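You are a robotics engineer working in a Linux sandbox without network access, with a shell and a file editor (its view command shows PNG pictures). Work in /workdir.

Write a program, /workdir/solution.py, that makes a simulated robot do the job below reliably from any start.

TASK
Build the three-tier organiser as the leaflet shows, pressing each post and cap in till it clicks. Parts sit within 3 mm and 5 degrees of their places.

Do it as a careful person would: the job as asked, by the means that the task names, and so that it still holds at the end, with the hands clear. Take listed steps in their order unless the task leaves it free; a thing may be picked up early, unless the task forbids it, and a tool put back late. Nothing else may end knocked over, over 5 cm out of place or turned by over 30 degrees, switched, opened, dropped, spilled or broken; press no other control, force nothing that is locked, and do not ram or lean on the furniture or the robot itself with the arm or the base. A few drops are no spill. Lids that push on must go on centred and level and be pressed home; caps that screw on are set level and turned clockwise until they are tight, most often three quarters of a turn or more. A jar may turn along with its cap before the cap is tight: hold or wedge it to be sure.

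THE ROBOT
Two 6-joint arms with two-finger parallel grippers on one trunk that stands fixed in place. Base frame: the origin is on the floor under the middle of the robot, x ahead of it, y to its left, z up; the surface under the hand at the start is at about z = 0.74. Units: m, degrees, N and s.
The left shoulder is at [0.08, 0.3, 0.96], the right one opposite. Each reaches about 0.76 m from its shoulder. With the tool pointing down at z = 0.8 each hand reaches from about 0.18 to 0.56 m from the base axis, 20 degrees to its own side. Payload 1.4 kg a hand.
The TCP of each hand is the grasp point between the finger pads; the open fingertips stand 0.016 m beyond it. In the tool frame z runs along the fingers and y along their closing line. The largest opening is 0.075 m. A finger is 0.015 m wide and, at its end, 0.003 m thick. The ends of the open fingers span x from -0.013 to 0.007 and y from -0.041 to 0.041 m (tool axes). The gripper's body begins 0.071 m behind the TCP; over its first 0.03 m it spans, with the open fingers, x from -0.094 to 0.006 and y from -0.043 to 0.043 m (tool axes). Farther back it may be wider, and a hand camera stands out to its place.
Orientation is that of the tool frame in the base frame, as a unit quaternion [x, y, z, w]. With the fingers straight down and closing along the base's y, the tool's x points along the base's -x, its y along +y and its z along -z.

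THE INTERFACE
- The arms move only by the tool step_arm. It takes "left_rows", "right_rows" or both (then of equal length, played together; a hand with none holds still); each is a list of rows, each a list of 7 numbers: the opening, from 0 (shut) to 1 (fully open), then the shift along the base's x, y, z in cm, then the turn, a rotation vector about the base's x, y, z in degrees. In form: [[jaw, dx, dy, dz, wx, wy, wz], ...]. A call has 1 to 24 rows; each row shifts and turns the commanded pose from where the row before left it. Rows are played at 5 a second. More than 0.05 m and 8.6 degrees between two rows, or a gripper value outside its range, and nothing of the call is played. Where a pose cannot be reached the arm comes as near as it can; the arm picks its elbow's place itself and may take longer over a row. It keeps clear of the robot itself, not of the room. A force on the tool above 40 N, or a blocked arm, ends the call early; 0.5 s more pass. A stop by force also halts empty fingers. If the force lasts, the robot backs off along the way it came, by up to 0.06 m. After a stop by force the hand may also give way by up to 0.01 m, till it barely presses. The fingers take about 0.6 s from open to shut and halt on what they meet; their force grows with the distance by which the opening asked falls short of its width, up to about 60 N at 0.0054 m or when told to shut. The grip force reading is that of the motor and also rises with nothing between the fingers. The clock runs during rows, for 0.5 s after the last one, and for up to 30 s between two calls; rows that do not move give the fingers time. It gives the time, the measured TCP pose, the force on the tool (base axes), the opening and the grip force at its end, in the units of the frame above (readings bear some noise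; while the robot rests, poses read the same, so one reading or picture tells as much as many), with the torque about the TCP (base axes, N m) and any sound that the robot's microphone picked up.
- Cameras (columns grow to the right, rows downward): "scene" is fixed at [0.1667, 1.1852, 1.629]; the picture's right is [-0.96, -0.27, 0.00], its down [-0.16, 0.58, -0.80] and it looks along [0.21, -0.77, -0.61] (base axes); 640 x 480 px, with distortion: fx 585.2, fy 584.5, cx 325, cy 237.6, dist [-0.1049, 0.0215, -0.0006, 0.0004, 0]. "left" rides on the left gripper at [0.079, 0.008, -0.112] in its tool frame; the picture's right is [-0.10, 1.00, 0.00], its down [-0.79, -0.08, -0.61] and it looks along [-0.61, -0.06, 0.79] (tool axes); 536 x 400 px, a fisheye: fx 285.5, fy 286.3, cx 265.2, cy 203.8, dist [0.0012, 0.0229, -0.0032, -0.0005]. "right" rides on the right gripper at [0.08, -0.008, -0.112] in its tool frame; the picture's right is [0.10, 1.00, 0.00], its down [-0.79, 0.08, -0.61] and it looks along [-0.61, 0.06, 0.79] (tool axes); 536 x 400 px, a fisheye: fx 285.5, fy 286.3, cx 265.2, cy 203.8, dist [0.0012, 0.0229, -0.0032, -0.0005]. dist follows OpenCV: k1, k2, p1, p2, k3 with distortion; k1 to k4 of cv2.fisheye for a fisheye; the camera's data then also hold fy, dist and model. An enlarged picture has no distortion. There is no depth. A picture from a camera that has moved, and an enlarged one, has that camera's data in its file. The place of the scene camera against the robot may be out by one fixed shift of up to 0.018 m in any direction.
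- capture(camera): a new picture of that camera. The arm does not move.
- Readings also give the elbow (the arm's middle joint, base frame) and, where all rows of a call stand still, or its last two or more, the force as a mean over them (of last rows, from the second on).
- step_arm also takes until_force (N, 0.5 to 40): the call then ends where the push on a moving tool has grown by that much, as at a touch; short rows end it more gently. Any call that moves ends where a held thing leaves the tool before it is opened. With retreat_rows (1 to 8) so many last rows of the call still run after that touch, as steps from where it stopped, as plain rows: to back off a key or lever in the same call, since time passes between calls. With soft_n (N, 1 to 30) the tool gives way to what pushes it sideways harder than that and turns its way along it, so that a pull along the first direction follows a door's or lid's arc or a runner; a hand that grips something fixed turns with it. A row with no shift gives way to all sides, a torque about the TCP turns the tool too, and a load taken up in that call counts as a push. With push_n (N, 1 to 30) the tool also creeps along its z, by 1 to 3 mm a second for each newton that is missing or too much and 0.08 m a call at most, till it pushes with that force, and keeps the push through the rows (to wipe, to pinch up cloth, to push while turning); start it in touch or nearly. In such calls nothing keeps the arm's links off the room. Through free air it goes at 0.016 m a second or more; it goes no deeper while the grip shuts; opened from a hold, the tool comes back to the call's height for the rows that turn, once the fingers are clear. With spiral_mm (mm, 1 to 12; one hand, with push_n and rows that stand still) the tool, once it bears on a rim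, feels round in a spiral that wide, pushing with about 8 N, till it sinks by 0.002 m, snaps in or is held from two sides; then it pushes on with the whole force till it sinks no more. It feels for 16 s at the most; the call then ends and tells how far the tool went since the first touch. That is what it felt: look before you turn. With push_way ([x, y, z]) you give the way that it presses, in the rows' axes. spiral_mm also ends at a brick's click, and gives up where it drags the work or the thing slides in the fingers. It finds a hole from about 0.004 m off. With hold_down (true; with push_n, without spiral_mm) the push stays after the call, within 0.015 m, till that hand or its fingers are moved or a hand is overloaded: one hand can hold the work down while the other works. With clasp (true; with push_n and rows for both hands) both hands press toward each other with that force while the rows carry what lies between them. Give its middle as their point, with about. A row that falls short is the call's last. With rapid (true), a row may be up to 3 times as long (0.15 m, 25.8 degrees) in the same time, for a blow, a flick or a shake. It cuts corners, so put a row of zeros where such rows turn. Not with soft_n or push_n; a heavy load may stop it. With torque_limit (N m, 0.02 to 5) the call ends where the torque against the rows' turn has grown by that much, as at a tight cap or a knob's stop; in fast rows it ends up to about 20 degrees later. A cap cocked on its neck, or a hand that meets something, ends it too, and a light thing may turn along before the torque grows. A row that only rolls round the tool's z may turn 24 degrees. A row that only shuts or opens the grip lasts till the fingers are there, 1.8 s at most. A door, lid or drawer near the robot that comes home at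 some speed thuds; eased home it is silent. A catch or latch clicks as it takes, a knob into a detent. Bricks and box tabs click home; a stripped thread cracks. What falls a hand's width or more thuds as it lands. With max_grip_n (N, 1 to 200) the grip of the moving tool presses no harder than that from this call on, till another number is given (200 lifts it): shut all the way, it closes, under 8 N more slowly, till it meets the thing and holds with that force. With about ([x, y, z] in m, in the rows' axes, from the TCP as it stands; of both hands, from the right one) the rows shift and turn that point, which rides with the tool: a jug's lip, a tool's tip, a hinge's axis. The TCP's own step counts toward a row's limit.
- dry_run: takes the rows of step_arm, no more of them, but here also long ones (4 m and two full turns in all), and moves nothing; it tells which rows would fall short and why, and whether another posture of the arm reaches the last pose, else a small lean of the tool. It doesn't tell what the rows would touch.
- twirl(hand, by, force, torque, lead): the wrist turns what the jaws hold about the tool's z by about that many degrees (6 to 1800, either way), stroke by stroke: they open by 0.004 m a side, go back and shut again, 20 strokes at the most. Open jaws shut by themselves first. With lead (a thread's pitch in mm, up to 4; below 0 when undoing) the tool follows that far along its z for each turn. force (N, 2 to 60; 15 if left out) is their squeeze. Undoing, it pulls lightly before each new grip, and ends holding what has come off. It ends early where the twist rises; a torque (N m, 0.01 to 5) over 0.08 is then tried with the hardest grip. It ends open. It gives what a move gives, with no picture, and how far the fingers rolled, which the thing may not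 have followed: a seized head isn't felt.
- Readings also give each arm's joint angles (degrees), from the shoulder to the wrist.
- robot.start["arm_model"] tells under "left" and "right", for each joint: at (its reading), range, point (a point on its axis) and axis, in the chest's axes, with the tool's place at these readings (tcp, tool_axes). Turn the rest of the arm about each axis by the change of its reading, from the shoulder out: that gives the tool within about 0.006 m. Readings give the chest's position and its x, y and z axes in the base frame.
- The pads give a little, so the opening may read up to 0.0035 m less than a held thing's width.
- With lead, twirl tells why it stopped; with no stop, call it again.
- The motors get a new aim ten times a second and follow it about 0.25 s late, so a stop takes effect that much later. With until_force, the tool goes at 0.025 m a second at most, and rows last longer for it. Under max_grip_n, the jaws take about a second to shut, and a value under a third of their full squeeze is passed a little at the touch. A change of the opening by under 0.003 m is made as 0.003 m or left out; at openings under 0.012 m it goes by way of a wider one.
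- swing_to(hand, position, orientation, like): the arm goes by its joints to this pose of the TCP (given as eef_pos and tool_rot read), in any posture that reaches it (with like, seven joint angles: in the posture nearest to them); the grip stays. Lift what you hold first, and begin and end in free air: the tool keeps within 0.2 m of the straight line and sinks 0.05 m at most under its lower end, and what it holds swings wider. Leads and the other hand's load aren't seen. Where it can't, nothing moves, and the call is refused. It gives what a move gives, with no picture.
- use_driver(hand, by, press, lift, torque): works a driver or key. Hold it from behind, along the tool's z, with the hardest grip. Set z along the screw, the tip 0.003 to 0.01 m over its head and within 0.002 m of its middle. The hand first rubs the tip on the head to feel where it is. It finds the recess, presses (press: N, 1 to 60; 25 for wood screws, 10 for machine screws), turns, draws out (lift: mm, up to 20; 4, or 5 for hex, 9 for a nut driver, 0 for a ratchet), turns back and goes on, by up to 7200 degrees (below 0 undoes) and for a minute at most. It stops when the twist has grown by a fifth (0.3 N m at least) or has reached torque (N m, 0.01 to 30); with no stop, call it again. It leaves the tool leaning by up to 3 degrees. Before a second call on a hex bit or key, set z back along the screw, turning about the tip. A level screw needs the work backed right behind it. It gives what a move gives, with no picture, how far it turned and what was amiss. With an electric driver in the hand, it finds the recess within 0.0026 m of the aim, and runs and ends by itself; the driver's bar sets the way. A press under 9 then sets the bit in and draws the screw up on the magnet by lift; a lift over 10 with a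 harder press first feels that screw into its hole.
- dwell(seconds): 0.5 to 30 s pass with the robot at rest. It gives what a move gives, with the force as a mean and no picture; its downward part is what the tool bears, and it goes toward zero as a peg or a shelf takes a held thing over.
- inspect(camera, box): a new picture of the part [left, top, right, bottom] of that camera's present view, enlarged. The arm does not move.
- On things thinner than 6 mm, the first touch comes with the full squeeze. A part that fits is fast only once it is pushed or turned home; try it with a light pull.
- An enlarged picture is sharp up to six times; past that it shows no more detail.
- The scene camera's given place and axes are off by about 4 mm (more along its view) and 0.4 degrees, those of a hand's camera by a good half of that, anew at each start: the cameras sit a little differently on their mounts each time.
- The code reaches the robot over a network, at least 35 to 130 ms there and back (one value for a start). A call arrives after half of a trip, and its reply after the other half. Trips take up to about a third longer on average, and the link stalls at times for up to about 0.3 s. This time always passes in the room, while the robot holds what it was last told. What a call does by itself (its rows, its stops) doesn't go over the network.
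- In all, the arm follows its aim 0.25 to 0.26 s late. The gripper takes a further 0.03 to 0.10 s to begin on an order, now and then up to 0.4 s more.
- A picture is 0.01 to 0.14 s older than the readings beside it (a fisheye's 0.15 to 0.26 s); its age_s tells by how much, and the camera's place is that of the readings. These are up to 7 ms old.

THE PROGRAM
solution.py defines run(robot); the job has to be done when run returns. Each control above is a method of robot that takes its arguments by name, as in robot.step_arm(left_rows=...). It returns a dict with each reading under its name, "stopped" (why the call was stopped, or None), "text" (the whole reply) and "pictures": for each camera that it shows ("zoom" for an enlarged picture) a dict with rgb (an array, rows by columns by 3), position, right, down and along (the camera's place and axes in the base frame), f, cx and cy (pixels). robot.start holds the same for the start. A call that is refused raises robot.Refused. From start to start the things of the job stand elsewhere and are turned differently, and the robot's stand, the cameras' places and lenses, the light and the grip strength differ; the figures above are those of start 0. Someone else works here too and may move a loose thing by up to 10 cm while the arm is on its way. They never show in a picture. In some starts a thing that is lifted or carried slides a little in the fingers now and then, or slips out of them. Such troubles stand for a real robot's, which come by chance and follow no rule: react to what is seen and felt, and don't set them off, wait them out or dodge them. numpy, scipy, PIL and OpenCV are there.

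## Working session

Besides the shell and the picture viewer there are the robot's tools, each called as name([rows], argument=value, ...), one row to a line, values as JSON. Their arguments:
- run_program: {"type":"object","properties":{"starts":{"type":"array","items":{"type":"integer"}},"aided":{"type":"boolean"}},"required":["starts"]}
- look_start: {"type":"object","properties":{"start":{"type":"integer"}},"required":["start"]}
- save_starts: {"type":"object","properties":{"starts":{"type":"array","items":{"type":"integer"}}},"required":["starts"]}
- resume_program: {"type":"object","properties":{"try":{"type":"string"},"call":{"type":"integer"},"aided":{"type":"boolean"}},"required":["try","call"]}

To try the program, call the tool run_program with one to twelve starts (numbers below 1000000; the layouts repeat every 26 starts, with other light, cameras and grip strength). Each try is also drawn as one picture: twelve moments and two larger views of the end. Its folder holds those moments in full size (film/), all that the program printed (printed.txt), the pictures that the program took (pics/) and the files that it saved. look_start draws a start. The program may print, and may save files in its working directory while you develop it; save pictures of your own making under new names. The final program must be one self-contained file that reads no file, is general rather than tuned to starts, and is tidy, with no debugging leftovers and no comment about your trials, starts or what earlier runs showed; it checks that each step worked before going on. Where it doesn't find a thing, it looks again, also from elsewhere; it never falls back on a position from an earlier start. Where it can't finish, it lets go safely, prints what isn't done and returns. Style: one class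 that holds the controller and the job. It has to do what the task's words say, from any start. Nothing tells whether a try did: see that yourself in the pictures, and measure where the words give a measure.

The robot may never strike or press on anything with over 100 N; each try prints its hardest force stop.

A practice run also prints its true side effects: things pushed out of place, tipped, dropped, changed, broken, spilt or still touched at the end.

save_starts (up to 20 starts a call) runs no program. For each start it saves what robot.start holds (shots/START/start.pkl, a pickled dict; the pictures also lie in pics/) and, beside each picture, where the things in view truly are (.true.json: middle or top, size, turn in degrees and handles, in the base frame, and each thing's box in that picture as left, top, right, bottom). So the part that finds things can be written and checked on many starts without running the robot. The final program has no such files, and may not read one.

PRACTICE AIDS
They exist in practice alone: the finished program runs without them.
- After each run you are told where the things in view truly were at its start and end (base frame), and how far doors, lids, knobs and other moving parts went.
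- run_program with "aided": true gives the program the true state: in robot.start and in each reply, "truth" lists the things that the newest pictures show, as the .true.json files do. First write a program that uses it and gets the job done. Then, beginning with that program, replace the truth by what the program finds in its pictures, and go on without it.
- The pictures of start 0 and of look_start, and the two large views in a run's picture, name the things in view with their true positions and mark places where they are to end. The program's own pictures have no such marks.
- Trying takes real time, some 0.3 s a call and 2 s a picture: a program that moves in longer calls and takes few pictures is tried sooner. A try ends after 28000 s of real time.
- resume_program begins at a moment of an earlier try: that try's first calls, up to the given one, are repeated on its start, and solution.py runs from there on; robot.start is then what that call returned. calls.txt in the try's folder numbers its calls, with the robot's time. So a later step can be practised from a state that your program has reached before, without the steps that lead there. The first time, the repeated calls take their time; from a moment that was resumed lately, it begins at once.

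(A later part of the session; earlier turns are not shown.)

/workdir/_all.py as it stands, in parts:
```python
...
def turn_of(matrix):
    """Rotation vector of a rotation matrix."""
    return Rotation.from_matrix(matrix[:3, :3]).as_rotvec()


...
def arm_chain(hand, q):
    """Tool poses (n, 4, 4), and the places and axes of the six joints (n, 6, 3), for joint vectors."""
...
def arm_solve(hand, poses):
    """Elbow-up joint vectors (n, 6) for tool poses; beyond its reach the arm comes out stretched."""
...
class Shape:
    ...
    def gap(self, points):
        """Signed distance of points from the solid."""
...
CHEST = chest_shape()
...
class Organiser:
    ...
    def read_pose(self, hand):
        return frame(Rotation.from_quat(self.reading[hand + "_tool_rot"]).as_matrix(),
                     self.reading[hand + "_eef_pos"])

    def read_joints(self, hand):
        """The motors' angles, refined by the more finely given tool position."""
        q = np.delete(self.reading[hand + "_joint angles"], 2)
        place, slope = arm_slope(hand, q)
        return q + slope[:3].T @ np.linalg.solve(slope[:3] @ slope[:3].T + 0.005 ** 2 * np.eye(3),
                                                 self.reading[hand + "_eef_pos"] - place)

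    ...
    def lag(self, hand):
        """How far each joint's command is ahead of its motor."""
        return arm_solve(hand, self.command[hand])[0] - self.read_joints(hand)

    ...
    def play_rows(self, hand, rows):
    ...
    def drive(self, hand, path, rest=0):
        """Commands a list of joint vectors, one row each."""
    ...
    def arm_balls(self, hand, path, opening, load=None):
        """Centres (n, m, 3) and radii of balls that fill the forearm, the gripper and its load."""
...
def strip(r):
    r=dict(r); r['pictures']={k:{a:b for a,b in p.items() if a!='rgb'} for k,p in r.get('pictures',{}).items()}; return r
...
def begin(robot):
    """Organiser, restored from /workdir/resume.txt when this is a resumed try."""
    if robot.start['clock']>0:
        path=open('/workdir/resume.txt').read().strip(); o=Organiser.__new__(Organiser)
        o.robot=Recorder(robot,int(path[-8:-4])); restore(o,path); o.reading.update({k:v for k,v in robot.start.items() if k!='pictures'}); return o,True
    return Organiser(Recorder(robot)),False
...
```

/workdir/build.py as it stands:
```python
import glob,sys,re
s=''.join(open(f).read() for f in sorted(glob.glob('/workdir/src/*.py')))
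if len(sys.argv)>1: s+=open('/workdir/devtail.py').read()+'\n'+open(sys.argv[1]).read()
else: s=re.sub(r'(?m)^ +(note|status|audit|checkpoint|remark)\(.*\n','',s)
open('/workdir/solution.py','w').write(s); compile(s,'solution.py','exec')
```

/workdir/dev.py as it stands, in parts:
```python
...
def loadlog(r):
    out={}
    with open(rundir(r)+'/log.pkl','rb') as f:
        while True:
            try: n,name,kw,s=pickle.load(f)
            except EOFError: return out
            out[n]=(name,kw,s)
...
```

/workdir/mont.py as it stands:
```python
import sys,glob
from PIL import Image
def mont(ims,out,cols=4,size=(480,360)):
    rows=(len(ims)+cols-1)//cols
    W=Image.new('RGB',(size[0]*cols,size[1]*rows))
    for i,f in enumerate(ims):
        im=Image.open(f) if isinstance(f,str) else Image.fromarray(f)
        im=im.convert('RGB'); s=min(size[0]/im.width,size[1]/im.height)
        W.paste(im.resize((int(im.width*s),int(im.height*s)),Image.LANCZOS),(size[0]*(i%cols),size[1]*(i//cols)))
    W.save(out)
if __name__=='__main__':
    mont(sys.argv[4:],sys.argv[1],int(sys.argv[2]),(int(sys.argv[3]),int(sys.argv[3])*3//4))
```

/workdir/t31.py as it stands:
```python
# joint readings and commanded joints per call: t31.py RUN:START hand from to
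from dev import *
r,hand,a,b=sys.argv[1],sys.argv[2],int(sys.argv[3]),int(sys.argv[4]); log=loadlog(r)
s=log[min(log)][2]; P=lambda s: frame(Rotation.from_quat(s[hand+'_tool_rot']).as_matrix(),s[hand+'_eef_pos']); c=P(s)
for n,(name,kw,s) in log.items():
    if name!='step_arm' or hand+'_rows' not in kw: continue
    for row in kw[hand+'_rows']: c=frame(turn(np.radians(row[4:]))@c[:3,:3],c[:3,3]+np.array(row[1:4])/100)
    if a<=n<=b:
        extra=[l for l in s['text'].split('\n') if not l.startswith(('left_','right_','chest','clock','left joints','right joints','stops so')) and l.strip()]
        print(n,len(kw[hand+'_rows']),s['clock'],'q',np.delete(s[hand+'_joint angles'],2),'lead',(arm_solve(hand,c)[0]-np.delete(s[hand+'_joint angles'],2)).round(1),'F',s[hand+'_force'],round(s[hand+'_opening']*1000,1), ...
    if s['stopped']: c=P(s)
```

```bash
cd /workdir && cat src/b_shapes.py src/d_calib.py
```

```text
# ---------------------------------------------------------------- shapes of the parts

PEG, PEG_RADIUS, BODY_RADIUS, KNOB_RADIUS = 0.014, 0.006, 0.0095, 0.0114
TOP_PEG, COLLAR = 0.012, 0.004
POST_LENGTH = {"long": 0.106, "short": 0.081}
CAP_PEG, CAP_LENGTH = 0.012, 0.027
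TRAY_HEIGHT, WALL_HEIGHT, WALL, FLOOR, FOOT = 0.030, 0.0255, 0.003, 0.0028, 0.008
SOCKETS = np.array([[0.087, 0.0544, 0], [-0.087, 0.0544, 0], [-0.087, -0.0544, 0], [0.087, -0.0544, 0]])
GRID = (0.01781, 0.01781)
WALLS = (0.087, 0.0544)
BORE, MOUTH, MOUTH_DEPTH, PERFORATION = 0.0062, 0.008, 0.002, 0.0027
HOLDER_SIZE, HOLDER_HOLE, HOLDER_PITCH = np.array([0.28, 0.056, 0.021]), 0.0069, 0.048
HOLDER_HOLES = np.array([[HOLDER_PITCH * (i - 2.5), 0.0, HOLDER_SIZE[2]] for i in range(6)])


class Shape:
    """A rigid thing made of upright cylinders and boxes, with the edges that a camera sees on it.

    A crease is a sample of an edge between two faces: point, tangent, the two faces' normals, weight.
    A flank is a cone's side, whose outline depends on the viewpoint: x, y, z0, r0, z1, r1.
    """

    def __init__(self):
        self.cylinders, self.boxes = np.zeros((0, 5)), np.zeros((0, 6))
        self.creases, self.flanks = np.zeros((0, 13)), np.zeros((0, 6))

    def add_creases(self, points, tangents, first, second, weight):
        columns = [np.broadcast_to(v, points.shape) for v in (points, tangents, first, second)]
        self.creases = np.vstack([self.creases, np.column_stack(columns + [np.full(len(points), weight)])])

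    def add_ring(self, centre, radius, first, second, count, weight=1.0):
        """A circular edge; its faces' normals are given as (outward, upward)."""
        a = (np.arange(count) + 0.5) * 2 * math.pi / count
        out = np.column_stack([np.cos(a), np.sin(a), 0 * a])
        self.add_creases(centre + radius * out, np.cross(Z, out), first[0] * out + first[1] * Z,
                         second[0] * out + second[1] * Z, weight)

    def add_line(self, a, b, first, second, weight=1.0):
        a, b = np.asarray(a, float), np.asarray(b, float)
        share = np.linspace(0.03, 0.97, max(3, int(np.linalg.norm(b - a) / 0.004)))[:, None]
        self.add_creases(a + share * (b - a), unit(b - a), first, second, weight)

    def add_turned(self, profile, centre=(0.0, 0.0, 0.0), count=32):
        """A solid of revolution; the profile lists (z, radius) from below, from the axis to the axis."""
        centre = np.asarray(centre, float)
        normals = [unit([b[0] - a[0], a[1] - b[1]]) for a, b in zip(profile, profile[1:])]
        for (z, r), before, after in zip(profile[1:], normals, normals[1:]):
            convex = before[0] * after[1] - before[1] * after[0] > 0
            self.add_ring(centre + z * Z, r, before, after, count if r > 0.007 else count * 2 // 3,
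                          1.0 if convex else 0.3)
        for (z0, r0), (z1, r1) in zip(profile, profile[1:]):
            if z1 > z0:
                z0, z1 = z0 + centre[2], z1 + centre[2]
                self.flanks = np.vstack([self.flanks, [*centre[:2], z0, r0, z1, r1]])
                self.cylinders = np.vstack([self.cylinders, [*centre[:2], z0, z1, min(r0, r1)]])

    def add_box(self, low, high):
        self.boxes = np.vstack([self.boxes, np.r_[low, high]])

    def joined(self, other, shift):
        out = Shape()
        x, y, z = shift
        out.cylinders = np.vstack([self.cylinders, other.cylinders + [x, y, z, z, 0]])
        out.boxes = np.vstack([self.boxes, other.boxes + [x, y, z, x, y, z]])
        out.flanks = np.vstack([self.flanks, other.flanks + [x, y, z, 0, z, 0]])
        out.creases = np.vstack([self.creases, other.creases + np.r_[x, y, z, np.zeros(10)]])
        return out

    def bounds(self):
        x, y, z0, z1, r = self.cylinders.T
        corners = np.vstack([self.boxes.reshape(-1, 3), np.column_stack([x - r, y - r, z0]),
                             np.column_stack([x + r, y + r, z1])])
        return corners.min(0), corners.max(0)

    def hides(self, eye, points, grow=-0.0003):
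        """Which lines of sight from the eye to the points pass through the solid."""
        ray = points - eye
        ray = np.where(np.abs(ray) < 1e-9, 1e-9, ray)[:, None, :]
        hidden = np.zeros(len(points), bool)
        if len(self.boxes):
            a, b = (self.boxes[:, :3] - grow - eye) / ray, (self.boxes[:, 3:] + grow - eye) / ray
            enter, leave = np.minimum(a, b).max(2), np.maximum(a, b).min(2)
            hidden |= (np.maximum(enter, 0) < np.minimum(leave, 1)).any(1)
        if len(self.cylinders):
            c = self.cylinders
            off = eye[:2] - c[:, :2]
            square, mixed = (ray[..., :2] ** 2).sum(2), (ray[..., :2] * off).sum(2)
            root = np.sqrt(np.maximum(mixed ** 2 - square * ((off ** 2).sum(1) - (c[:, 4] + grow) ** 2), 0))
            a, b = (c[:, 2] - grow - eye[2]) / ray[..., 2], (c[:, 3] + grow - eye[2]) / ray[..., 2]
            enter = np.maximum((-mixed - root) / square, np.minimum(a, b))
            leave = np.minimum((-mixed + root) / square, np.maximum(a, b))
            hidden |= (np.maximum(enter, 0) < np.minimum(leave, 1)).any(1)
        return hidden

    def edges(self, eye):
        """Visible edge samples: points, tangents, outward directions (zero on inner edges), weights."""
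        c = self.creases
        sight = unit(eye - c[:, :3])
        first, second = (c[:, 6:9] * sight).sum(1), (c[:, 9:12] * sight).sum(1)
        outline = first * second < 0
        outward = (c[:, 6:9] + c[:, 9:12]) * outline[:, None]
        seen = np.maximum(first, second) > 0.05
        rows = [np.column_stack([c[:, :6], outward, c[:, 12] * np.where(outline, 1.0, 0.4)])[seen]]
        for x, y, z0, r0, z1, r1 in self.flanks:
            off = eye - [x, y, z0]
            cosine = (r0 + off[2] * (r1 - r0) / (z1 - z0)) / (math.hypot(off[0], off[1]) + 1e-9)
            if abs(cosine) < 0.98:
                count = max(1, int((z1 - z0) / 0.0015))
                share = ((np.arange(count) + 0.5) / count)[:, None]
                for sign in (-1, 1):
                    angle = math.atan2(off[1], off[0]) + sign * math.acos(cosine)
                    out = np.array([math.cos(angle), math.sin(angle), 0])
                    a, b = [x, y, z0] + r0 * out, [x, y, z1] + r1 * out
                    rows.append(np.column_stack([a + share * (b - a),
                                                 np.tile(np.r_[unit(b - a), out, 1.0], (count, 1))]))
        rows = np.vstack(rows)
        rows = rows[~self.hides(eye, rows[:, :3])]
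        return rows[:, :3], rows[:, 3:6], rows[:, 6:9], rows[:, 9]

    def gap(self, points):
        """Signed distance of points from the solid."""
        p = points[:, None, :]
        best = np.full(len(points), 1.0)
        if len(self.boxes):
            d = np.maximum(self.boxes[:, :3] - p, p - self.boxes[:, 3:])
            best = np.minimum(best, (np.linalg.norm(np.maximum(d, 0), axis=2) + np.minimum(d.max(2), 0)).min(1))
        if len(self.cylinders):
            c = self.cylinders
            radial = np.hypot(p[..., 0] - c[:, 0], p[..., 1] - c[:, 1]) - c[:, 4]
            axial = np.maximum(c[:, 2] - p[..., 2], p[..., 2] - c[:, 3])
            d = np.hypot(np.maximum(radial, 0), np.maximum(axial, 0)) + np.minimum(np.maximum(radial, axial), 0)
            best = np.minimum(best, d.min(1))
        return best


def post_shape(length):
    """A post, with its origin at the tip of its lower peg."""
    seat = length - TOP_PEG
    shape = Shape()
    shape.add_turned([(0, 0), (0, 0.0045), (0.002, PEG_RADIUS), (PEG, PEG_RADIUS), (PEG, BODY_RADIUS),
                      (seat - COLLAR, BODY_RADIUS), (seat - COLLAR, 0.0108), (seat, 0.0108), (seat, PEG_RADIUS),
                      (length - 0.003, PEG_RADIUS), (length, 0.0038), (length, 0)])
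    return shape


def cap_shape():
    """A cap, with its origin at the tip of its peg."""
    shape = Shape()
    shape.add_turned([(0, 0), (0, 0.0045), (0.002, PEG_RADIUS), (CAP_PEG, PEG_RADIUS), (CAP_PEG, KNOB_RADIUS),
                      (0.022, KNOB_RADIUS), (CAP_LENGTH, 0.0085), (CAP_LENGTH, 0)])
    return shape


def tray_shape(feet):
    """A tray, with its origin in the middle of its underside."""
    shape = Shape()
    for socket in SOCKETS:
        shape.add_turned([(0, 0), (0, KNOB_RADIUS), (TRAY_HEIGHT, KNOB_RADIUS), (TRAY_HEIGHT, 0)], socket)
        shape.cylinders[-1, 3] -= MOUTH_DEPTH
        shape.add_ring(socket + TRAY_HEIGHT * Z, MOUTH, (0, 1), (-0.7, 0.7), 24, 0.5)
        shape.add_ring(socket + (TRAY_HEIGHT - MOUTH_DEPTH) * Z, BORE, (-0.7, 0.7), (-1, 0), 24, 1.5)
        if feet:
            shape.cylinders = np.vstack([shape.cylinders, [*socket[:2], -FOOT, 0, 0.0105]])
    shape.add_box([-WALLS[0], -WALLS[1], 0], [WALLS[0], WALLS[1], FLOOR])
    for out, along, reach, half in ((X, Y, WALLS[0], WALLS[1]), (Y, X, WALLS[1], WALLS[0])):
        for out in (out, -out):
            a, b = out * reach - along * (half - 0.012), out * reach + along * (half - 0.012)
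            corners = np.array([a - out * WALL / 2, b + out * WALL / 2 + WALL_HEIGHT * Z])
            shape.add_box(corners.min(0), corners.max(0))
            for face, z, normal in ((out, WALL_HEIGHT, Z), (-out, WALL_HEIGHT, Z), (out, 0, -Z)):
                shift = face * WALL / 2 + z * Z
                shape.add_line(a + shift, b + shift, face, normal, 0.6)
    for i in range(-4, 5):
        for j in range(-2, 3):
            if abs(i) + abs(j) < 6:
                shape.add_ring(np.array([GRID[0] * i, GRID[1] * j, FLOOR]), PERFORATION, (0, 1), (-1, 0), 10)
    return shape


def holder_shape():
    """A post holder, with its origin in the middle of its underside."""
    shape = Shape()
    half = HOLDER_SIZE / 2
    shape.add_box([-half[0], -half[1], 0], [half[0], half[1], HOLDER_SIZE[2]])
    for out, along in ((X, Y), (-X, Y), (Y, X), (-Y, X)):
        for z, normal, weight in ((HOLDER_SIZE[2], Z, 0.6), (0, -Z, 0.2)):
            middle = out * half + z * Z
            shape.add_line(middle - along * half, middle + along * half, out, normal, weight)
    for hole in HOLDER_HOLES:
        shape.add_ring(hole, HOLDER_HOLE, (0, 1), (-1, 0), 24, 1.5)
    return shape


def chest_shape():
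    """The robot's chest and shoulders, in the base frame."""
    shape = Shape()
    shape.add_box([-0.15, -0.47, 0.6], [0.16, 0.47, 0.9])
    for hand in HANDS:
        shape.add_turned([(-0.1, 0), (-0.1, 0.07), (0.15, 0.07), (0.15, 0)], arm_base(hand))
    return shape


CHEST = chest_shape()
SHAPES = {"cream": tray_shape(True), "green": tray_shape(False), "blue": tray_shape(False),
          "long": post_shape(POST_LENGTH["long"]), "short": post_shape(POST_LENGTH["short"]),
          "cap": cap_shape(), "holder": holder_shape()}


# ---------------------------------------------------------------- shape of the gripper, in the tool frame

FULL_OPENING, FINGERTIP = 0.075, 0.016
GRIPPER_OUTLINE = ((0.007, FINGERTIP), (-0.005, FINGERTIP), (-0.097, -0.058), (0.098, -0.11))


def finger_section(z):
    """A finger's far x, and how far its inner and outer face stand out from the opening, at tool z."""
    return (np.interp(z, [-0.058, -0.048, -0.033, FINGERTIP], [-0.097, -0.070, -0.048, -0.005]),
            np.interp(z, [-0.07, FINGERTIP], [0.003, 0.0]),
            np.interp(z, [-0.06, -0.012, FINGERTIP], [0.027, 0.0085, 0.003]))


@lru_cache(16)
def gripper_shape(opening):
    shape = Shape()
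    shape.add_box([-0.094, -0.045, -0.092], [0.007, 0.045, -0.068])
    shape.add_box([-0.073, -0.029, -0.2], [-0.015, 0.029, -0.092])
    levels = [FINGERTIP, 0.012, 0.007, 0.001, -0.006, -0.013, -0.02, -0.027, -0.034, -0.042, -0.05, -0.058, -0.076]
    for side in (-1, 1):
        for front, back in zip(levels, levels[1:]):
            far, _, outer = finger_section(back)
            ys = sorted(side * (opening / 2 + np.array([finger_section(front)[1], outer])))
            shape.add_box([far, ys[0], back], [0.007, ys[1], front])

        def corner(x, z, face):
            return x, side * (opening / 2 + finger_section(z)[face]), z

        inward, slant = -side * Y, unit([-0.75, 0, 0.66])
        for _ in range(3):
            shape.add_line(corner(0.0065, 0.0155, 1), corner(0.0065, 0.0155, 2), X, Z, 2.0)
        shape.add_line(corner(0.005, FINGERTIP, 1), corner(-0.004, FINGERTIP, 1), inward, Z, 2.0)
        shape.add_line(corner(-0.006, 0.0149, 1), corner(-0.045, -0.0296, 1), inward, slant)
        for front, back in ((0.014, -0.012), (-0.012, -0.045)):
            shape.add_line(corner(0.006, front, 2), corner(0.006, back, 2), X, -inward)
    return shape


@lru_cache(None)
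def gripper_balls(hand, opening):
    """Balls (x, y, z, radius) that fill the gripper, the wrist and the hand's camera."""
    balls = [(x, y, -0.08, 0.013) for x in np.linspace(-0.083, -0.004, 5) for y in np.linspace(-0.034, 0.034, 4)]
    balls += [(x, 0.004 * SIDE[hand], -0.122, 0.009) for x in np.linspace(-0.005, 0.07, 7)]
    balls += [(-0.044, 0, -0.108, 0.033), (-0.044, 0, -0.138, 0.033), (-0.082, 0, -0.101, 0.015),
              (-0.044, 0, -0.168, 0.038), (0.087, 0.008 * SIDE[hand], -0.12, 0.018)]
    for z in (0.0145, 0.01, 0.005, -0.001, -0.008, -0.016, -0.025, -0.035, -0.047, -0.061):
        far, inner, outer = finger_section(z)
        r = (outer - inner) / 2
        for x in np.linspace(far + r, 0.007 - r, int((0.007 - far - 2 * r) / max(0.007, 1.4 * r)) + 2):
            balls += [(x, side * (opening / 2 + inner + r), z, r) for side in (-1, 1)]
    return np.array(balls)


@lru_cache(None)
def part_balls(kind):
    """Balls (x, y, z, radius) that fill a part."""
    if kind == "cap":
        return np.array([(0, 0, 0.006, 0.006), (0, 0, 0.017, 0.012)])
    if kind in POST_LENGTH:
        length = POST_LENGTH[kind]
        return np.array([(0, 0, 0.006, 0.006), (0, 0, length - 0.006, 0.006)]
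                        + [(0, 0, z, 0.0105) for z in np.linspace(0.022, length - 0.017, 7)])
    heights = (0.003, 0.011, 0.02) if kind == "cream" else (0.011, 0.02)
    balls = [(x, y, z, KNOB_RADIUS) for x, y, _ in SOCKETS for z in heights]
    for x in np.linspace(-WALLS[0], WALLS[0], 13):
        for y in np.linspace(-WALLS[1], WALLS[1], 8):
            rim = abs(x) == WALLS[0] or abs(y) == WALLS[1]
            balls += [(x, y, z, 0.003) for z in ((0.003, WALL_HEIGHT - 0.003) if rim else (0.003,))]
    return np.array(balls)


# ---------------------------------------------------------------- where the hands truly are

TRAYS = ("cream", "green", "blue")
PLAY = np.array([0.17, 0.03, 0.01, 0.02, 0.07, 0.04])


def tray_on_table(kind, x, y, yaw):
    return frame(spin(Z, yaw), (x, y, TABLE + (FOOT if kind == "cream" else 0.0)))


class Calibration:
    """Kalman filter over each arm's errors and the places of the trays that rest on the table.

    An arm has joint offsets (6), sag under the hand's weight (6), and a shift and turn of its base (6)
    and of its camera (6); a tray has x, y and yaw.
    """

    ARM_SIGMA = np.r_[0.7, 1.0, 1.0, 2.0, 2.0, 3.0, 0.0, 1.0, 1.0, 2.0, 3.0, 2.0,
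                      [0.005] * 3, [0.006] * 3, [0.003] * 3, [0.005] * 3]

    def __init__(self, mounts):
        self.mounts = mounts
        self.finger_shift = {hand: np.zeros(3) for hand in HANDS}
        self.slots = {"left": np.arange(24), "right": np.arange(24, 48)}
        self.slots.update({kind: np.arange(48, 51) + 3 * i for i, kind in enumerate(TRAYS)})
        self.state = np.zeros(57)
        self.covariance = np.diag(np.r_[self.ARM_SIGMA, self.ARM_SIGMA, np.ones(9)] ** 2)

    def errors(self, hand, values=None):
        e = self.state[self.slots[hand]] if values is None else values
        base = frame(None, arm_base(hand))
        return e[:6], e[6:12], nudged(base, e[12:18]) @ inverse(base), nudged(np.eye(4), e[18:])

    @staticmethod
    def load(hand, q):
        """The lever of the hand's weight about each joint."""
        poses, places, axes = arm_chain(hand, q)
        centre = poses[:, :3, 3] + poses[:, :3, :3] @ [-0.04, 0.0, -0.1]
        return (np.cross(centre[:, None] - places, -Z) * axes).sum(2)

    def flange(self, hand, q, values=None):
        offsets, sag, base, mount = self.errors(hand, values)
        return base @ arm_chain(hand, q + offsets + sag * self.load(hand, q))[0] @ mount

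    def links(self, hand, q):
        """The elbow, the forearm's end, the wrist's hub and the way that its motor stands out."""
        offsets, sag, base, _ = self.errors(hand)
        _, places, axes = arm_chain(hand, q + offsets + sag * self.load(hand, q))
        return (*(apply(base, places[:, i]) for i in (2, 3, 4)), SIDE[hand] * axes[:, 4])

    def camera(self, hand, q, values=None):
        return self.flange(hand, q, values)[0] @ self.mounts[hand]

    def camera_in_tool(self, hand):
        return shifted(self.mounts[hand], -self.finger_shift[hand])

    def tools(self, hand, q):
        return self.flange(hand, q) @ frame(None, self.finger_shift[hand])

    def solve(self, hand, poses):
        """Joint readings at which the tool truly has these poses."""
        offsets, sag, base, mount = self.errors(hand)
        q = arm_solve(hand, inverse(base) @ poses @ inverse(mount @ frame(None, self.finger_shift[hand])))
        return q - offsets - sag * self.load(hand, q - offsets)

    def tray(self, kind):
        return tray_on_table(kind, *self.state[self.slots[kind]])

    def place_tray(self, kind, pose):
        slot = self.slots[kind]
        self.state[slot] = pose[0, 3], pose[1, 3], yaw_of(pose)
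        self.covariance[slot, :] = self.covariance[:, slot] = 0.0
        self.loosen_tray(kind, 0.05, 15.0)

    def loosen_tray(self, kind, shift, degrees):
        slot = self.slots[kind]
        self.covariance[slot, slot] += np.array([shift, shift, degrees]) ** 2

    def loosen_arm(self, hand, share):
        slot = self.slots[hand]
        self.covariance[slot, slot] += (share * self.ARM_SIGMA) ** 2

    def observe(self, hand, q, kind, fit, gate=30.0):
        """Takes in a tray's pose in a hand's camera, unless it is too far from what was expected."""
        slot = np.r_[self.slots[hand], self.slots[kind]]

        def miss(values):
            expected = inverse(self.camera(hand, q, values[:24])) @ tray_on_table(kind, *values[24:])
            return change_between(fit.pose, expected)

        noise = np.linalg.inv(fit.information + spread(0.02, 10)) + np.linalg.inv(spread(0.0007, 0.2))
        state = self.state.copy()
        for _ in range(3):
            here = miss(state[slot])
            slope = np.column_stack([miss(state[slot] + step) - here for step in 1e-5 * np.eye(27)]) * 1e5
            shared = self.covariance[:, slot] @ slope.T
            weight = np.linalg.inv(slope @ shared[slot] + noise)
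            surprise = -here - slope @ (self.state - state)[slot]
            state = self.state + shared @ weight @ surprise
        if surprise @ weight @ surprise > gate:
            return False
        self.state = state
        self.covariance = self.covariance - shared @ weight @ shared.T
        self.loosen_arm(hand, 0.015)
        return True
```

```bash
cd /workdir && python3 - <<'E'
from dev import *
import collections
for r in ['26:43','26:47','26:31','26:51','26:36','26:45','26:49','25:40']:
    log=loadlog(r); c=0
    for n,(name,kw,s) in log.items():
        t=s.get('text','')
        if 'reach' in t or "can't" in t:
            c+=1
            if c<4:
                ex=[l for l in t.split('\n') if not l.startswith(('left_','right_','chest','clock','left joints','right joints','stops so')) and l.strip()]
                print(r,n,s['stopped'],ex)
    print(r,'total',c,len(log))
print(log[max(log)][2].keys())
E
```

```text
26:43 200 None ["right hand out of reach, approached as far as the arm can: row 2 (row 2: the arm would meet the robot's body; short by 0.011 m and 2.0 degrees)"]
26:43 201 None ["right hand out of reach, approached as far as the arm can: row 1 (row 1: the arm would meet the robot's body; short by 0.01 m and 2.0 degrees)"]
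26:43 202 None ["right hand out of reach, approached as far as the arm can: row 1 (row 1: the arm would meet the robot's body; short by 0.011 m and 2.0 degrees)"]
26:43 total 43 249
26:47 553 None ["right hand out of reach, approached as far as the arm can: row 1 (row 1: the arm can't take that pose from this posture; short by 0.0 m and 6.0 degrees)"]
26:47 1631 None ["right hand out of reach, approached as far as the arm can: row 1 (row 1: the arm can't take that pose from this posture; short by 0.0 m and 4.0 degrees)"]
26:47 1826 None ["right hand out of reach, approached as far as the arm can: row 1 (row 1: the arm can't take that pose from this posture; short by 0.0 m and 4.0 degrees)"]
26:47 total 4 1912
26:31 total 0 1619
26:51 total 0 1545
26:36 total 0 791
26:45 total 0 674
26:49 total 0 579
25:40 total 0 729
dict_keys(['stopped', 'text', 'clock', 'left_eef_pos', 'left_tool_rot', 'left_force', 'left_moment', 'left_opening', 'left_gripper_force', 'left_joint angles', 'left_elbow', 'right_eef_pos', 'right_tool_rot', 'right_force', 'right_moment', 'right_opening', 'right_gripper_force', 'right_joint angles', 'right_elbow', "left joints allow a turn about the tool's z of", 'chest position', 'chest axes', 'pictures'])
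```

```bash
cd /workdir && python3 t31.py 26:47 right 545 560; python3 t31.py 26:47 right 1628 1634;  python3 t31.py 26:43 right 192 210; python3 - <<'E'
from dev import *
log=loadlog('26:47')
for n in (551,552,553,554): print(n,log[n][1], log[n][2]['text'][-700:])
E
```

```text
545 2 777.2 q [-7.8 75.7 31.6 47.1 90.2  8.8] lead [-0.  -0.4 -3.6  1.5  0.  -0.3] F [-1.2, 0.7, -2.7] 2.5
546 6 779.0 q [-7.7 75.4 26.2 54.  90.2  8.8] lead [-0.1  2.7 -5.6  2.5  0.1 -0. ] F [-3.0, 0.7, 0.1] 2.5
547 18 783.5 q [-20.9  54.9  59.8  39.5 100.4   0.6] lead [-0.2  1.1 -0.8 -1.   0.4 -0.3] F [0.8, -0.7, 0.5] 2.5
549 5 785.2 q [-21.   57.   63.7  33.   98.9   1.1] lead [-0.2  1.5  0.  -0.7  0.2 -0.1] F [-0.4, 0.7, 2.6] 2.5
550 2 786.2 q [-20.9  56.7  63.6  33.4  99.1   1.2] lead [-0.1 -0.4 -1.6  1.6  1.6 -0.3] F [-2.9, -0.4, -1.5] 2.5
551 2 787.1 q [-20.9  56.8  63.5  33.9  99.2   1.5] lead [-0.1  0.7 -1.6  1.6  1.9 -0.5] F [-1.6, 0.6, 0.8] 2.5
552 5 788.7 q [-21.   57.   66.4  29.1  98.9   1.4] lead [ 0.4  2.  -0.5  0.9  2.5 -1.1] F [-1.8, 0.0, 4.6] 3.3
553 3 791.0 q [-21.1  56.8  66.4  29.1  95.8   2.2] lead [ 0.5  2.2 -0.5  0.9  5.6 -1.9] F [1.1, -0.2, -0.1] 21.5 right hand out of reach, approached as far as the arm can: row 1 (row 1: the arm can't take that pos
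554 2 792.0 q [-22.8  53.5  71.9  25.3  91.2   2.6] lead [ 1.6  1.9 -6.8  5.9  5.4 -0.7] F [5.0, -2.6, -0.8] 21.5
555 7 793.9 q [-24.3  47.7  73.7  26.7  86.5   3.4] lead [ 1.9  1.9 -7.4  7.   5.5 -1.1] F [-0.8, 0.1, -1.3] 21.5
557 3 795.9 q [-24.3  47.7  73.6  26.7  86.4   3.4] lead [ 1.9  1.9 -7.3  7.   5.6 -1.1] F [-0.8, 0.9, -1.1] 21.5
558 8 798.0 q [-25.6  58.2  55.8  38.1  84.4   2.2] lead [ 1.5  4.7 -8.8  7.3  5.4 -1.5] F [-6.5, 3.2, 0.2] 21.5
560 3 799.4 q [-24.4  59.   56.9  36.8  86.1   2.5] lead [ 2.1  5.5 -9.9  7.9  6.5 -0.8] F [-2.2, 0.9, -0.1] 21.5
1628 5 2277.6 q [-15.   54.6  71.   21.7  89.9 -15. ] lead [ 2.3  2.8 -2.1  2.2  8.6 -1.6] F [1.6, -0.9, 4.3] 3.0
1629 2 2278.5 q [-15.1  54.9  70.1  23.   89.8 -14.9] lead [ 2.5  3.  -2.9  3.6  8.1 -1.9] F [-7.1, 2.0, 3.7] 2.9
1630 2 2279.5 q [-14.7  55.1  69.7  23.3  89.9 -14.7] lead [ 2.8  3.2 -3.4  3.4  8.7 -1.4] F [-3.9, -0.4, 2.7] 2.9
1631 3 2281.3 q [-15.   55.   69.6  23.4  88.5 -14.5] lead [ 3.1  3.3 -3.3  3.3 10.1 -1.6] F [1.2, -0.5, -0.2] 21.6 right hand out of reach, approached as far as the arm can: row 1 (row 1: the arm can't take that pos
1632 2 2282.3 q [-15.5  53.   72.8  21.4  86.1 -14.4] lead [ 2.9  1.6 -7.1  7.   9.2 -1.3] F [4.0, -0.4, -2.0] 21.6
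1633 7 2284.2 q [-16.3  48.2  72.8  24.7  83.7 -14. ] lead [ 3.1  1.9 -8.   8.2  9.2 -1.6] F [1.1, 0.1, -1.4] 21.6
192 2 303.9 q [ 55.8  19.3 137.8 -30.   89.3   2.6] lead [-0.2  0.7  0.1 -0.3 -0.2 -0.4] F [-0.1, -0.8, 1.7] 17.9
193 2 304.9 q [ 55.8  19.2 137.8 -29.8  89.3   2.6] lead [-0.2  0.   0.1  0.6 -0.2 -0.1] F [1.8, 1.6, -0.9] 17.9
194 2 305.9 q [ 55.9  19.2 137.8 -28.8  89.2   2.7] lead [-0.3 -0.   0.1 -0.2 -0.2 -0.2] F [1.9, 3.0, -2.4] 17.9
195 2 306.9 q [ 55.9  19.2 137.8 -29.5  89.3   2.7] lead [-0.2 -0.1  0.1 -0.9 -0.3 -0.1] F [-0.3, 0.7, -1.1] 17.9
196 2 308.0 q [ 55.9  20.6 139.6 -34.2  89.4   2.7] lead [-0.2  0.9  0.4 -0.2 -0.3 -0.1] F [1.1, 0.3, 2.4] 17.9
197 5 309.6 q [ 56.   22.5 140.2 -36.9  89.4   2.7] lead [ 0.1  0.9  0.3 -0.2  0.5 -0.1] F [0.1, -0.4, 2.7] 17.9
198 3 310.8 q [ 56.   22.5 140.2 -36.6  89.8   2.8] lead [-0.1  1.3  0.6  3.8 -0.1 -0.1] F [-0.1, -0.3, 3.5] 17.9
199 5 312.4 q [ 56.2  22.7 140.3 -36.5  89.9   2.9] lead [-0.3  3.2  2.2  9.4  0.5 -0.5] F [0.5, 0.1, 10.8] 17.9
200 4 313.5 q [ 56.3  22.7 140.4 -36.5  90.    2.9] lead [-0.5  4.4  3.  13.5  0.6 -0.6] F [0.4, -1.8, 12.4] 17.9 right hand out of reach, approached as far as the arm can: row 2 (row 2: the arm would meet the robo
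201 4 314.3 q [ 56.3  22.7 140.4 -36.5  90.    2.9] lead [-0.5  5.6  3.9 17.6  0.8 -0.8] F [-0.4, -0.8, 11.3] 17.9 right hand out of reach, approached as far as the arm can: row 1 (row 1: the arm would meet the robo
202 4 315.1 q [ 56.3  22.7 140.4 -36.5  90.    2.9] lead [-0.6  6.8  4.8 21.6  1.  -0.9] F [0.0, -1.0, 11.0] 17.9 right hand out of reach, approached as far as the arm can: row 1 (row 1: the arm would meet the robo
203 4 315.9 q [ 56.3  22.7 140.4 -36.5  90.1   2.9] lead [-0.6  8.   5.7 25.7  1.1 -1.1] F [-0.9, 0.1, 10.4] 17.9 right hand out of reach, approached as far as the arm can: row 1 (row 1: the arm would meet the robo
204 4 316.8 q [ 56.3  22.7 140.4 -36.5  90.1   2.9] lead [-0.7  9.1  6.6 29.8  1.3 -1.2] F [-0.4, -1.1, 12.5] 17.9 right hand out of reach, approached as far as the arm can: row 1 (row 1: the arm would meet the robo
205 4 317.6 q [ 56.3  22.7 140.4 -36.5  90.1   2.9] lead [-0.7 10.3  7.5 33.9  1.5 -1.3] F [0.1, 0.2, 12.2] 17.9 right hand out of reach, approached as far as the arm can: row 1 (row 1: the arm would meet the robo
206 19 322.0 q [ 56.4  47.8 118.7 -68.   91.    3.9] lead [ -0.1 -24.2  22.4  33.9  -0.9  -1. ] F [-2.9, -3.6, 1.4] 17.4 heard: snap
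207 24 327.4 q [ 56.6  76.6  70.3 -76.5  91.4   3.7] lead [ -0.2 -34.3  53.4  16.1  -0.6  -0. ] F [-0.5, -3.8, 2.1] 17.4
208 8 329.7 q [ 56.6  88.8  47.9 -73.6  91.4   3.8] lead [ -0.2 -41.   70.8   5.6  -0.4   0.1] F [-7.3, -10.5, 6.9] 17.4
209 11 330.5 q [ 56.3 101.5  21.2 -64.6  91.3   3.7] lead [  0.1 -18.7  31.8  -8.2  -0.1   0. ] F [-0.9, -3.3, 3.6] 17.4 right hand out of reach, approached as far as the arm can: row 1 (row 1: the arm can't take that pos
210 24 331.5 q [ 56.3 103.5  17.9 -61.2  91.3   3.9] lead [ -0.4 -73.2  70.   14.   -1.7  -1.1] F [-1.3, -3.4, 1.6] 17.4 right hand out of reach, approached as far as the arm can: row 1 (row 1: the arm can't take that pos the right forearm leant on something, up to 17 N
551 {'right_rows': [[0.0, -0.5071117027638294, 0.07491723744722512, -1.1165199733833453, 0.26148143547439073, 1.6216437441678249, -0.27465542888890754], [0.0, 0, 0, 0, 0, 0, 0]]} 126, 0.992, 0.005, 0.004]
left_force: [-0.4, -0.9, 0.8]
left_moment: [0.09, -0.02, -0.01]
left_opening: 0.0343
left_gripper_force: 0.1
left_joint angles: [-45.4, 0.9, 0.0, 99.7, 78.8, 90.0, -59.8]
left_elbow: [0.0768, 0.3168, 1.2239]
right_eef_pos: [0.5619, -0.5193, 0.7994]
right_tool_rot: [0.207, 0.949, -0.115, 0.207]
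right_force: [-1.6, 0.6, 0.8]
right_moment: [0.19, -0.21, 0.02]
right_opening: 0.0025
right_gripper_force: 51.3
right_joint angles: [-20.9, 56.8, 0.0, 63.5, 33.9, 99.2, 1.5]
right_elbow: [0.285, -0.3859, 1.105]
right joints allow a turn about the tool's z of: [120.0, -120.0]
chest position: [0.0001, -0.0001, 0.96]
chest axes: [[1.0, 0.0, 0.0], [0.0, 1.0, 0.0], [0.0, 0.0, 1.0]]
552 {'right_rows': [[0.0, -0.18557723933765313, 0.09227133483737937, -1.7862889759181155, 0.2701506861811688, 0.305430808884558, 0.28069595744457554], [0.0, -0.0947886175394097, -0.03270165462584407, -0.3591208298315274, -0.23883125260221438, 0.02573392865793904, 0.06013998317296277], [0.0, -0.09497924895210952, -0.032535170212655284, -0.3592271389030399, -0.2388226843142105, 0.025795742341081587, 0.06023695653164693], [0.0, 0.06379096104547344, 0.3201838288881875, -0.359328691279881, -0.23890589457998884, 0.02500569783434961, 0.4682979592928452], [0.0, 0, 0, 0, 0, 0, 0]]} 125, 0.992, 0.005, 0.004]
left_force: [1.0, 0.0, 0.1]
left_moment: [0.07, 0.04, 0.0]
left_opening: 0.0343
left_gripper_force: 0.0
left_joint angles: [-45.4, 0.9, 0.0, 99.7, 78.8, 90.0, -59.8]
left_elbow: [0.0768, 0.3168, 1.2239]
right_eef_pos: [0.5648, -0.5198, 0.7871]
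right_tool_rot: [0.206, 0.947, -0.115, 0.221]
right_force: [-1.8, 0.0, 4.6]
right_moment: [0.83, -0.11, 0.05]
right_opening: 0.0033
right_gripper_force: 51.2
right_joint angles: [-21.0, 57.0, 0.0, 66.4, 29.1, 98.9, 1.4]
right_elbow: [0.286, -0.3862, 1.1041]
right joints allow a turn about the tool's z of: [120.0, -120.0]
chest position: [0.0, -0.0001, 0.96]
chest axes: [[1.0, 0.0, 0.0001], [0.0, 1.0, 0.0], [-0.0001, 0.0, 1.0]]
553 {'right_rows': [[0.29333333333333333, 0, 0, 0, 0, 0, 0], [0.29333333333333333, 0, 0, 0, 0, 0, 0], [0.29333333333333333, 0, 0, 0, 0, 0, 0]]}  -59.8]
left_elbow: [0.0768, 0.3168, 1.2239]
right_eef_pos: [0.5686, -0.5126, 0.788]
right_tool_rot: [0.209, 0.947, -0.088, 0.228]
right_force: [1.1, -0.2, -0.1]
right_mean force: [2.06, -0.61, 0.21]
right_moment: [0.05, 0.06, 0.03]
right_opening: 0.0215
right_gripper_force: 0.0
right_joint angles: [-21.1, 56.8, 0.0, 66.4, 29.1, 95.8, 2.2]
right_elbow: [0.285, -0.3869, 1.105]
right hand out of reach, approached as far as the arm can: row 1 (row 1: the arm can't take that pose from this posture; short by 0.0 m and 6.0 degrees)
right joints allow a turn about the tool's z of: [120.0, -120.0]
chest position: [0.0001, -0.0001, 0.96]
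chest axes: [[1.0, 0.0, 0.0], [0.0, 1.0, 0.0], [0.0, 0.0, 1.0]]
554 {'right_rows': [[0.29333333333333333, 1.3875979381500314, 0.45381138008883104, 3.374298198165826, 3.373848834241811, -5.0082113731209, 0.19406134430513858], [0.29333333333333333, 0, 0, 0, 0, 0, 0]]}  [0.125, 0.992, 0.005, 0.004]
left_force: [0.1, -0.1, 0.2]
left_moment: [0.03, 0.02, 0.0]
left_opening: 0.0343
left_gripper_force: 0.0
left_joint angles: [-45.4, 0.9, 0.0, 99.7, 78.8, 90.0, -59.8]
left_elbow: [0.0768, 0.3168, 1.2239]
right_eef_pos: [0.5631, -0.5127, 0.7929]
right_tool_rot: [0.215, 0.943, -0.054, 0.248]
right_force: [5.0, -2.6, -0.8]
right_moment: [-0.05, 0.07, -0.03]
right_opening: 0.0215
right_gripper_force: 0.0
right_joint angles: [-22.8, 53.5, 0.0, 71.9, 25.3, 91.2, 2.6]
right_elbow: [0.2742, -0.39, 1.117]
right joints allow a turn about the tool's z of: [110.0, -120.0]
chest position: [0.0001, -0.0001, 0.96]
chest axes: [[1.0, 0.0, 0.0], [0.0, 1.0, 0.0], [0.0, 0.0, 1.0]]
```

```bash
cd /workdir && cat x/full.py; cat > x/swing.py <<'E'
def wiggle(o,hand):
    q=arm_solve(hand,o.command[hand])[0]; lags=[]
    for d in (2.5,0,-2.5,0):
        o.drive(hand,[q+d],rest=2); lags.append(o.lag(hand))
    print('  wiggle middle',((lags[1]+lags[3])/2).round(2),'band',((lags[3]-lags[1])/2).round(2))
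def extra(r): return [l for l in r['text'].split('\n') if not l.startswith(('left_','right_','chest','clock','left joints','right joints','stops so')) and l.strip()]
def swing(o,hand):
    before=o.read_joints(hand); t=o.reading['clock']
    r=o.robot.swing_to(hand=hand,position=o.reading[hand+'_eef_pos'],orientation=o.reading[hand+'_tool_rot'],like=o.reading[hand+'_joint angles'])
    o.command[hand]=o.read_pose(hand)
    o.reading.update(r); print('swing moved',(o.read_joints(hand)-before).round(2),'time',r['clock']-t,extra(r),r['stopped'])
def run(robot):
    o,_=begin(robot); hand='right'
    o.drive(hand,np.linspace(o.read_joints(hand),[0,20,80,60,90,0],10),rest=2); print('lag',o.lag(hand))
    wiggle(o,hand); swing(o,hand); wiggle(o,hand)
    # out of reach on purpose
    o.play_rows(hand,[[1,4,0,2,0,0,0]]*8); print(extra(o.reading), o.read_joints(hand))
    o.play_rows(hand,[[1,-2,0,0,0,0,0]]*2); print(extra(o.reading), o.read_joints(hand))
    swing(o,hand)
    o.drive(hand,np.linspace(o.read_joints(hand),[0,20,80,60,90,0],10),rest=2); print('lag',o.lag(hand))
    wiggle(o,hand)
    r=o.robot.swing_to(hand=hand,position=o.reading[hand+'_eef_pos'],orientation=o.reading[hand+'_tool_rot'])
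    print(extra(r)); o.reading.update(r); o.command[hand]=o.read_pose(hand)
    o.drive(hand,np.linspace(o.read_joints(hand),[45,10,120,10,90,0],10),rest=2); print('lag',o.lag(hand))
    rng=np.random.default_rng(1); out=[]
    while len(out)<350:
        q=rng.uniform([-20,0,110,-60,60,-100],[75,45,155,60,120,100])
        T=arm_chain(hand,q)[0][0]
        if not(0.76<T[2,3]<1.0) or T[2,2]>-0.3: continue
        c,rad=o.arm_balls(hand,q[None],0.02); gap=(CHEST.gap(c[0])-rad).min()
        if not -0.04<gap<0.03: continue
        here=o.command[hand]
        row=[0.3,*((T[:3,3]-here[:3,3])*100).tolist(),*np.degrees(turn_of(T[:3,:3]@here[:3,:3].T)).tolist()]
        try: r=robot.dry_run(right_rows=[row]); txt=r['text']
        except robot.Refused as e: txt='REFUSED '+str(e)
        if len(out)<5: print(q.round(),round(gap,3),txt)
        out.append((q,gap,txt))
    pickle.dump(out,open('dry.pkl','wb'))
E
python3 build.py x/swing.py
```

```text
def run(robot):
    o,_=begin(robot); t=time.time()
    try: o.run()
    except BaseException: note(traceback.format_exc()); raise
    finally: print('real',round(o.robot.wait),round(time.time()-t),'troubles',open('notes.txt').read().count('TROUBLE'),'missed',open('notes.txt').read().count('MISSED'))
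```

run_program(starts=[0])

```text
start 0: the program ran to its end; ended at 51 s after 370 calls; force stops 0; side effects: none; picture: runs/027_start0/film.png
truly, at the start (base frame, m): small cream tray middle [0.497, 0.05, 0.759], turned 158.0 degrees; small green tray middle [0.535, 0.417, 0.755], turned 152.0 degrees; small blue tray middle [0.47, -0.404, 0.755], turned 102.0 degrees; long post middle [0.35, 0.343, 0.8], turned -95.0 degrees; long post middle [0.345, 0.296, 0.8], turned -95.0 degrees; long post middle [0.341, 0.248, 0.8], turned -95.0 degrees; long post middle [0.336, 0.2, 0.8], turned -95.0 degrees; short post middle [0.305, 0.056, 0.75], turned -153.0 degrees; short post middle [0.271, -0.247, 0.75], turned -72.0 degrees; short post middle [0.589, -0.145, 0.75], turned 130.0 degrees; short post middle [0.601, -0.213, 0.75], turned -145.0 degrees; post cap middle [0.257, 0.312, 0.753], turned 23.0 degrees; post cap middle [0.358, 0.52, 0.753], turned 9.0 degrees; post cap middle [0.441, -0.09, 0.753], turned 114.0 degrees; post cap middle [0.253, -0.353, 0.753], turned 129.0 degrees; post holder middle [0.348, 0.319, 0.75], turned -95.0 degrees
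truly, at the end (base frame, m): small cream tray middle [0.497, 0.05, 0.759], turned 158.0 degrees; small green tray middle [0.535, 0.417, 0.755], turned 152.0 degrees; small blue tray middle [0.47, -0.404, 0.755], turned 102.0 degrees; long post middle [0.35, 0.343, 0.8], turned -95.0 degrees; long post middle [0.345, 0.296, 0.8], turned -95.0 degrees; long post middle [0.341, 0.248, 0.8], turned -95.0 degrees; long post middle [0.336, 0.2, 0.8], turned -95.0 degrees; short post middle [0.305, 0.056, 0.75], turned -153.0 degrees; short post middle [0.271, -0.247, 0.75], turned -72.0 degrees; short post middle [0.589, -0.145, 0.75], turned 130.0 degrees; short post middle [0.601, -0.213, 0.75], turned -145.0 degrees; post cap middle [0.257, 0.312, 0.753], turned 23.0 degrees; post cap middle [0.358, 0.52, 0.753], turned 9.0 degrees; post cap middle [0.441, -0.09, 0.753], turned 114.0 degrees; post cap middle [0.253, -0.353, 0.753], turned 129.0 degrees; post holder middle [0.348, 0.319, 0.75], turned -95.0 degrees
lag [ 0.63  0.78 -0.8  -0.68 -0.01  0.8 ]
  wiggle middle [ 0.06 -0.21  0.11  0.02 -0.06  0.25] band [0.17 1.1  0.6  0.4  0.34 0.25]
swing moved [-0.17  0.1  -0.01 -0.   -0.01 -0.1 ] time 0.7999999999999998 [] None
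  wiggle middle [ 0.27 -0.3   0.22 -0.18  0.1   0.29] band [0.26 0.73 1.08 0.3  0.5  0.25]
['right hand out of reach, approached as far as the arm can: row 2 (row 2: joint 4 at its end (1 is at the shoulder); short by 0.008 m and 0.0 degrees)'] [-0.63 50.88 18.09 89.01 89.01 -0.9 ]
[] [-0.59 31.8  53.91 73.51 89.   -0.9 ]
swing moved [-0.05  0.08  1.2   0.01 -0.08 -0.01] time 0.8000000000000007 [] None
lag [ 0.38 -1.    0.11 -0.39  0.61  0.5 ]
  wiggle middle [-0.24 -0.45  0.1   0.25 -0.2  -0.15] band [ 0.32  1.34 -0.3   1.06  0.51  0.35]
[]
lag [-0.49 -0.72  0.76 -0.92 -0.2  -0.5 ]
[ 29.  43. 116.  54.  79. -15.] 0.024 every row is in reach
[ -1.  12. 144. -26.  89.  96.] 0.022 every row is in reach
[ 29.   5. 138.  33.  97.  83.] 0.021 every row is in reach
[ -2.   4. 148.  43. 113.  -6.] -0.031 right hand would fall short: row 1 (row 1: the arm would meet the robot's body; short by 0.128 m and 23.0 degrees; no clear posture reaches the last pose from here)
[  6.   0. 139.  26. 110. -44.] 0.015 every row is in reach
```

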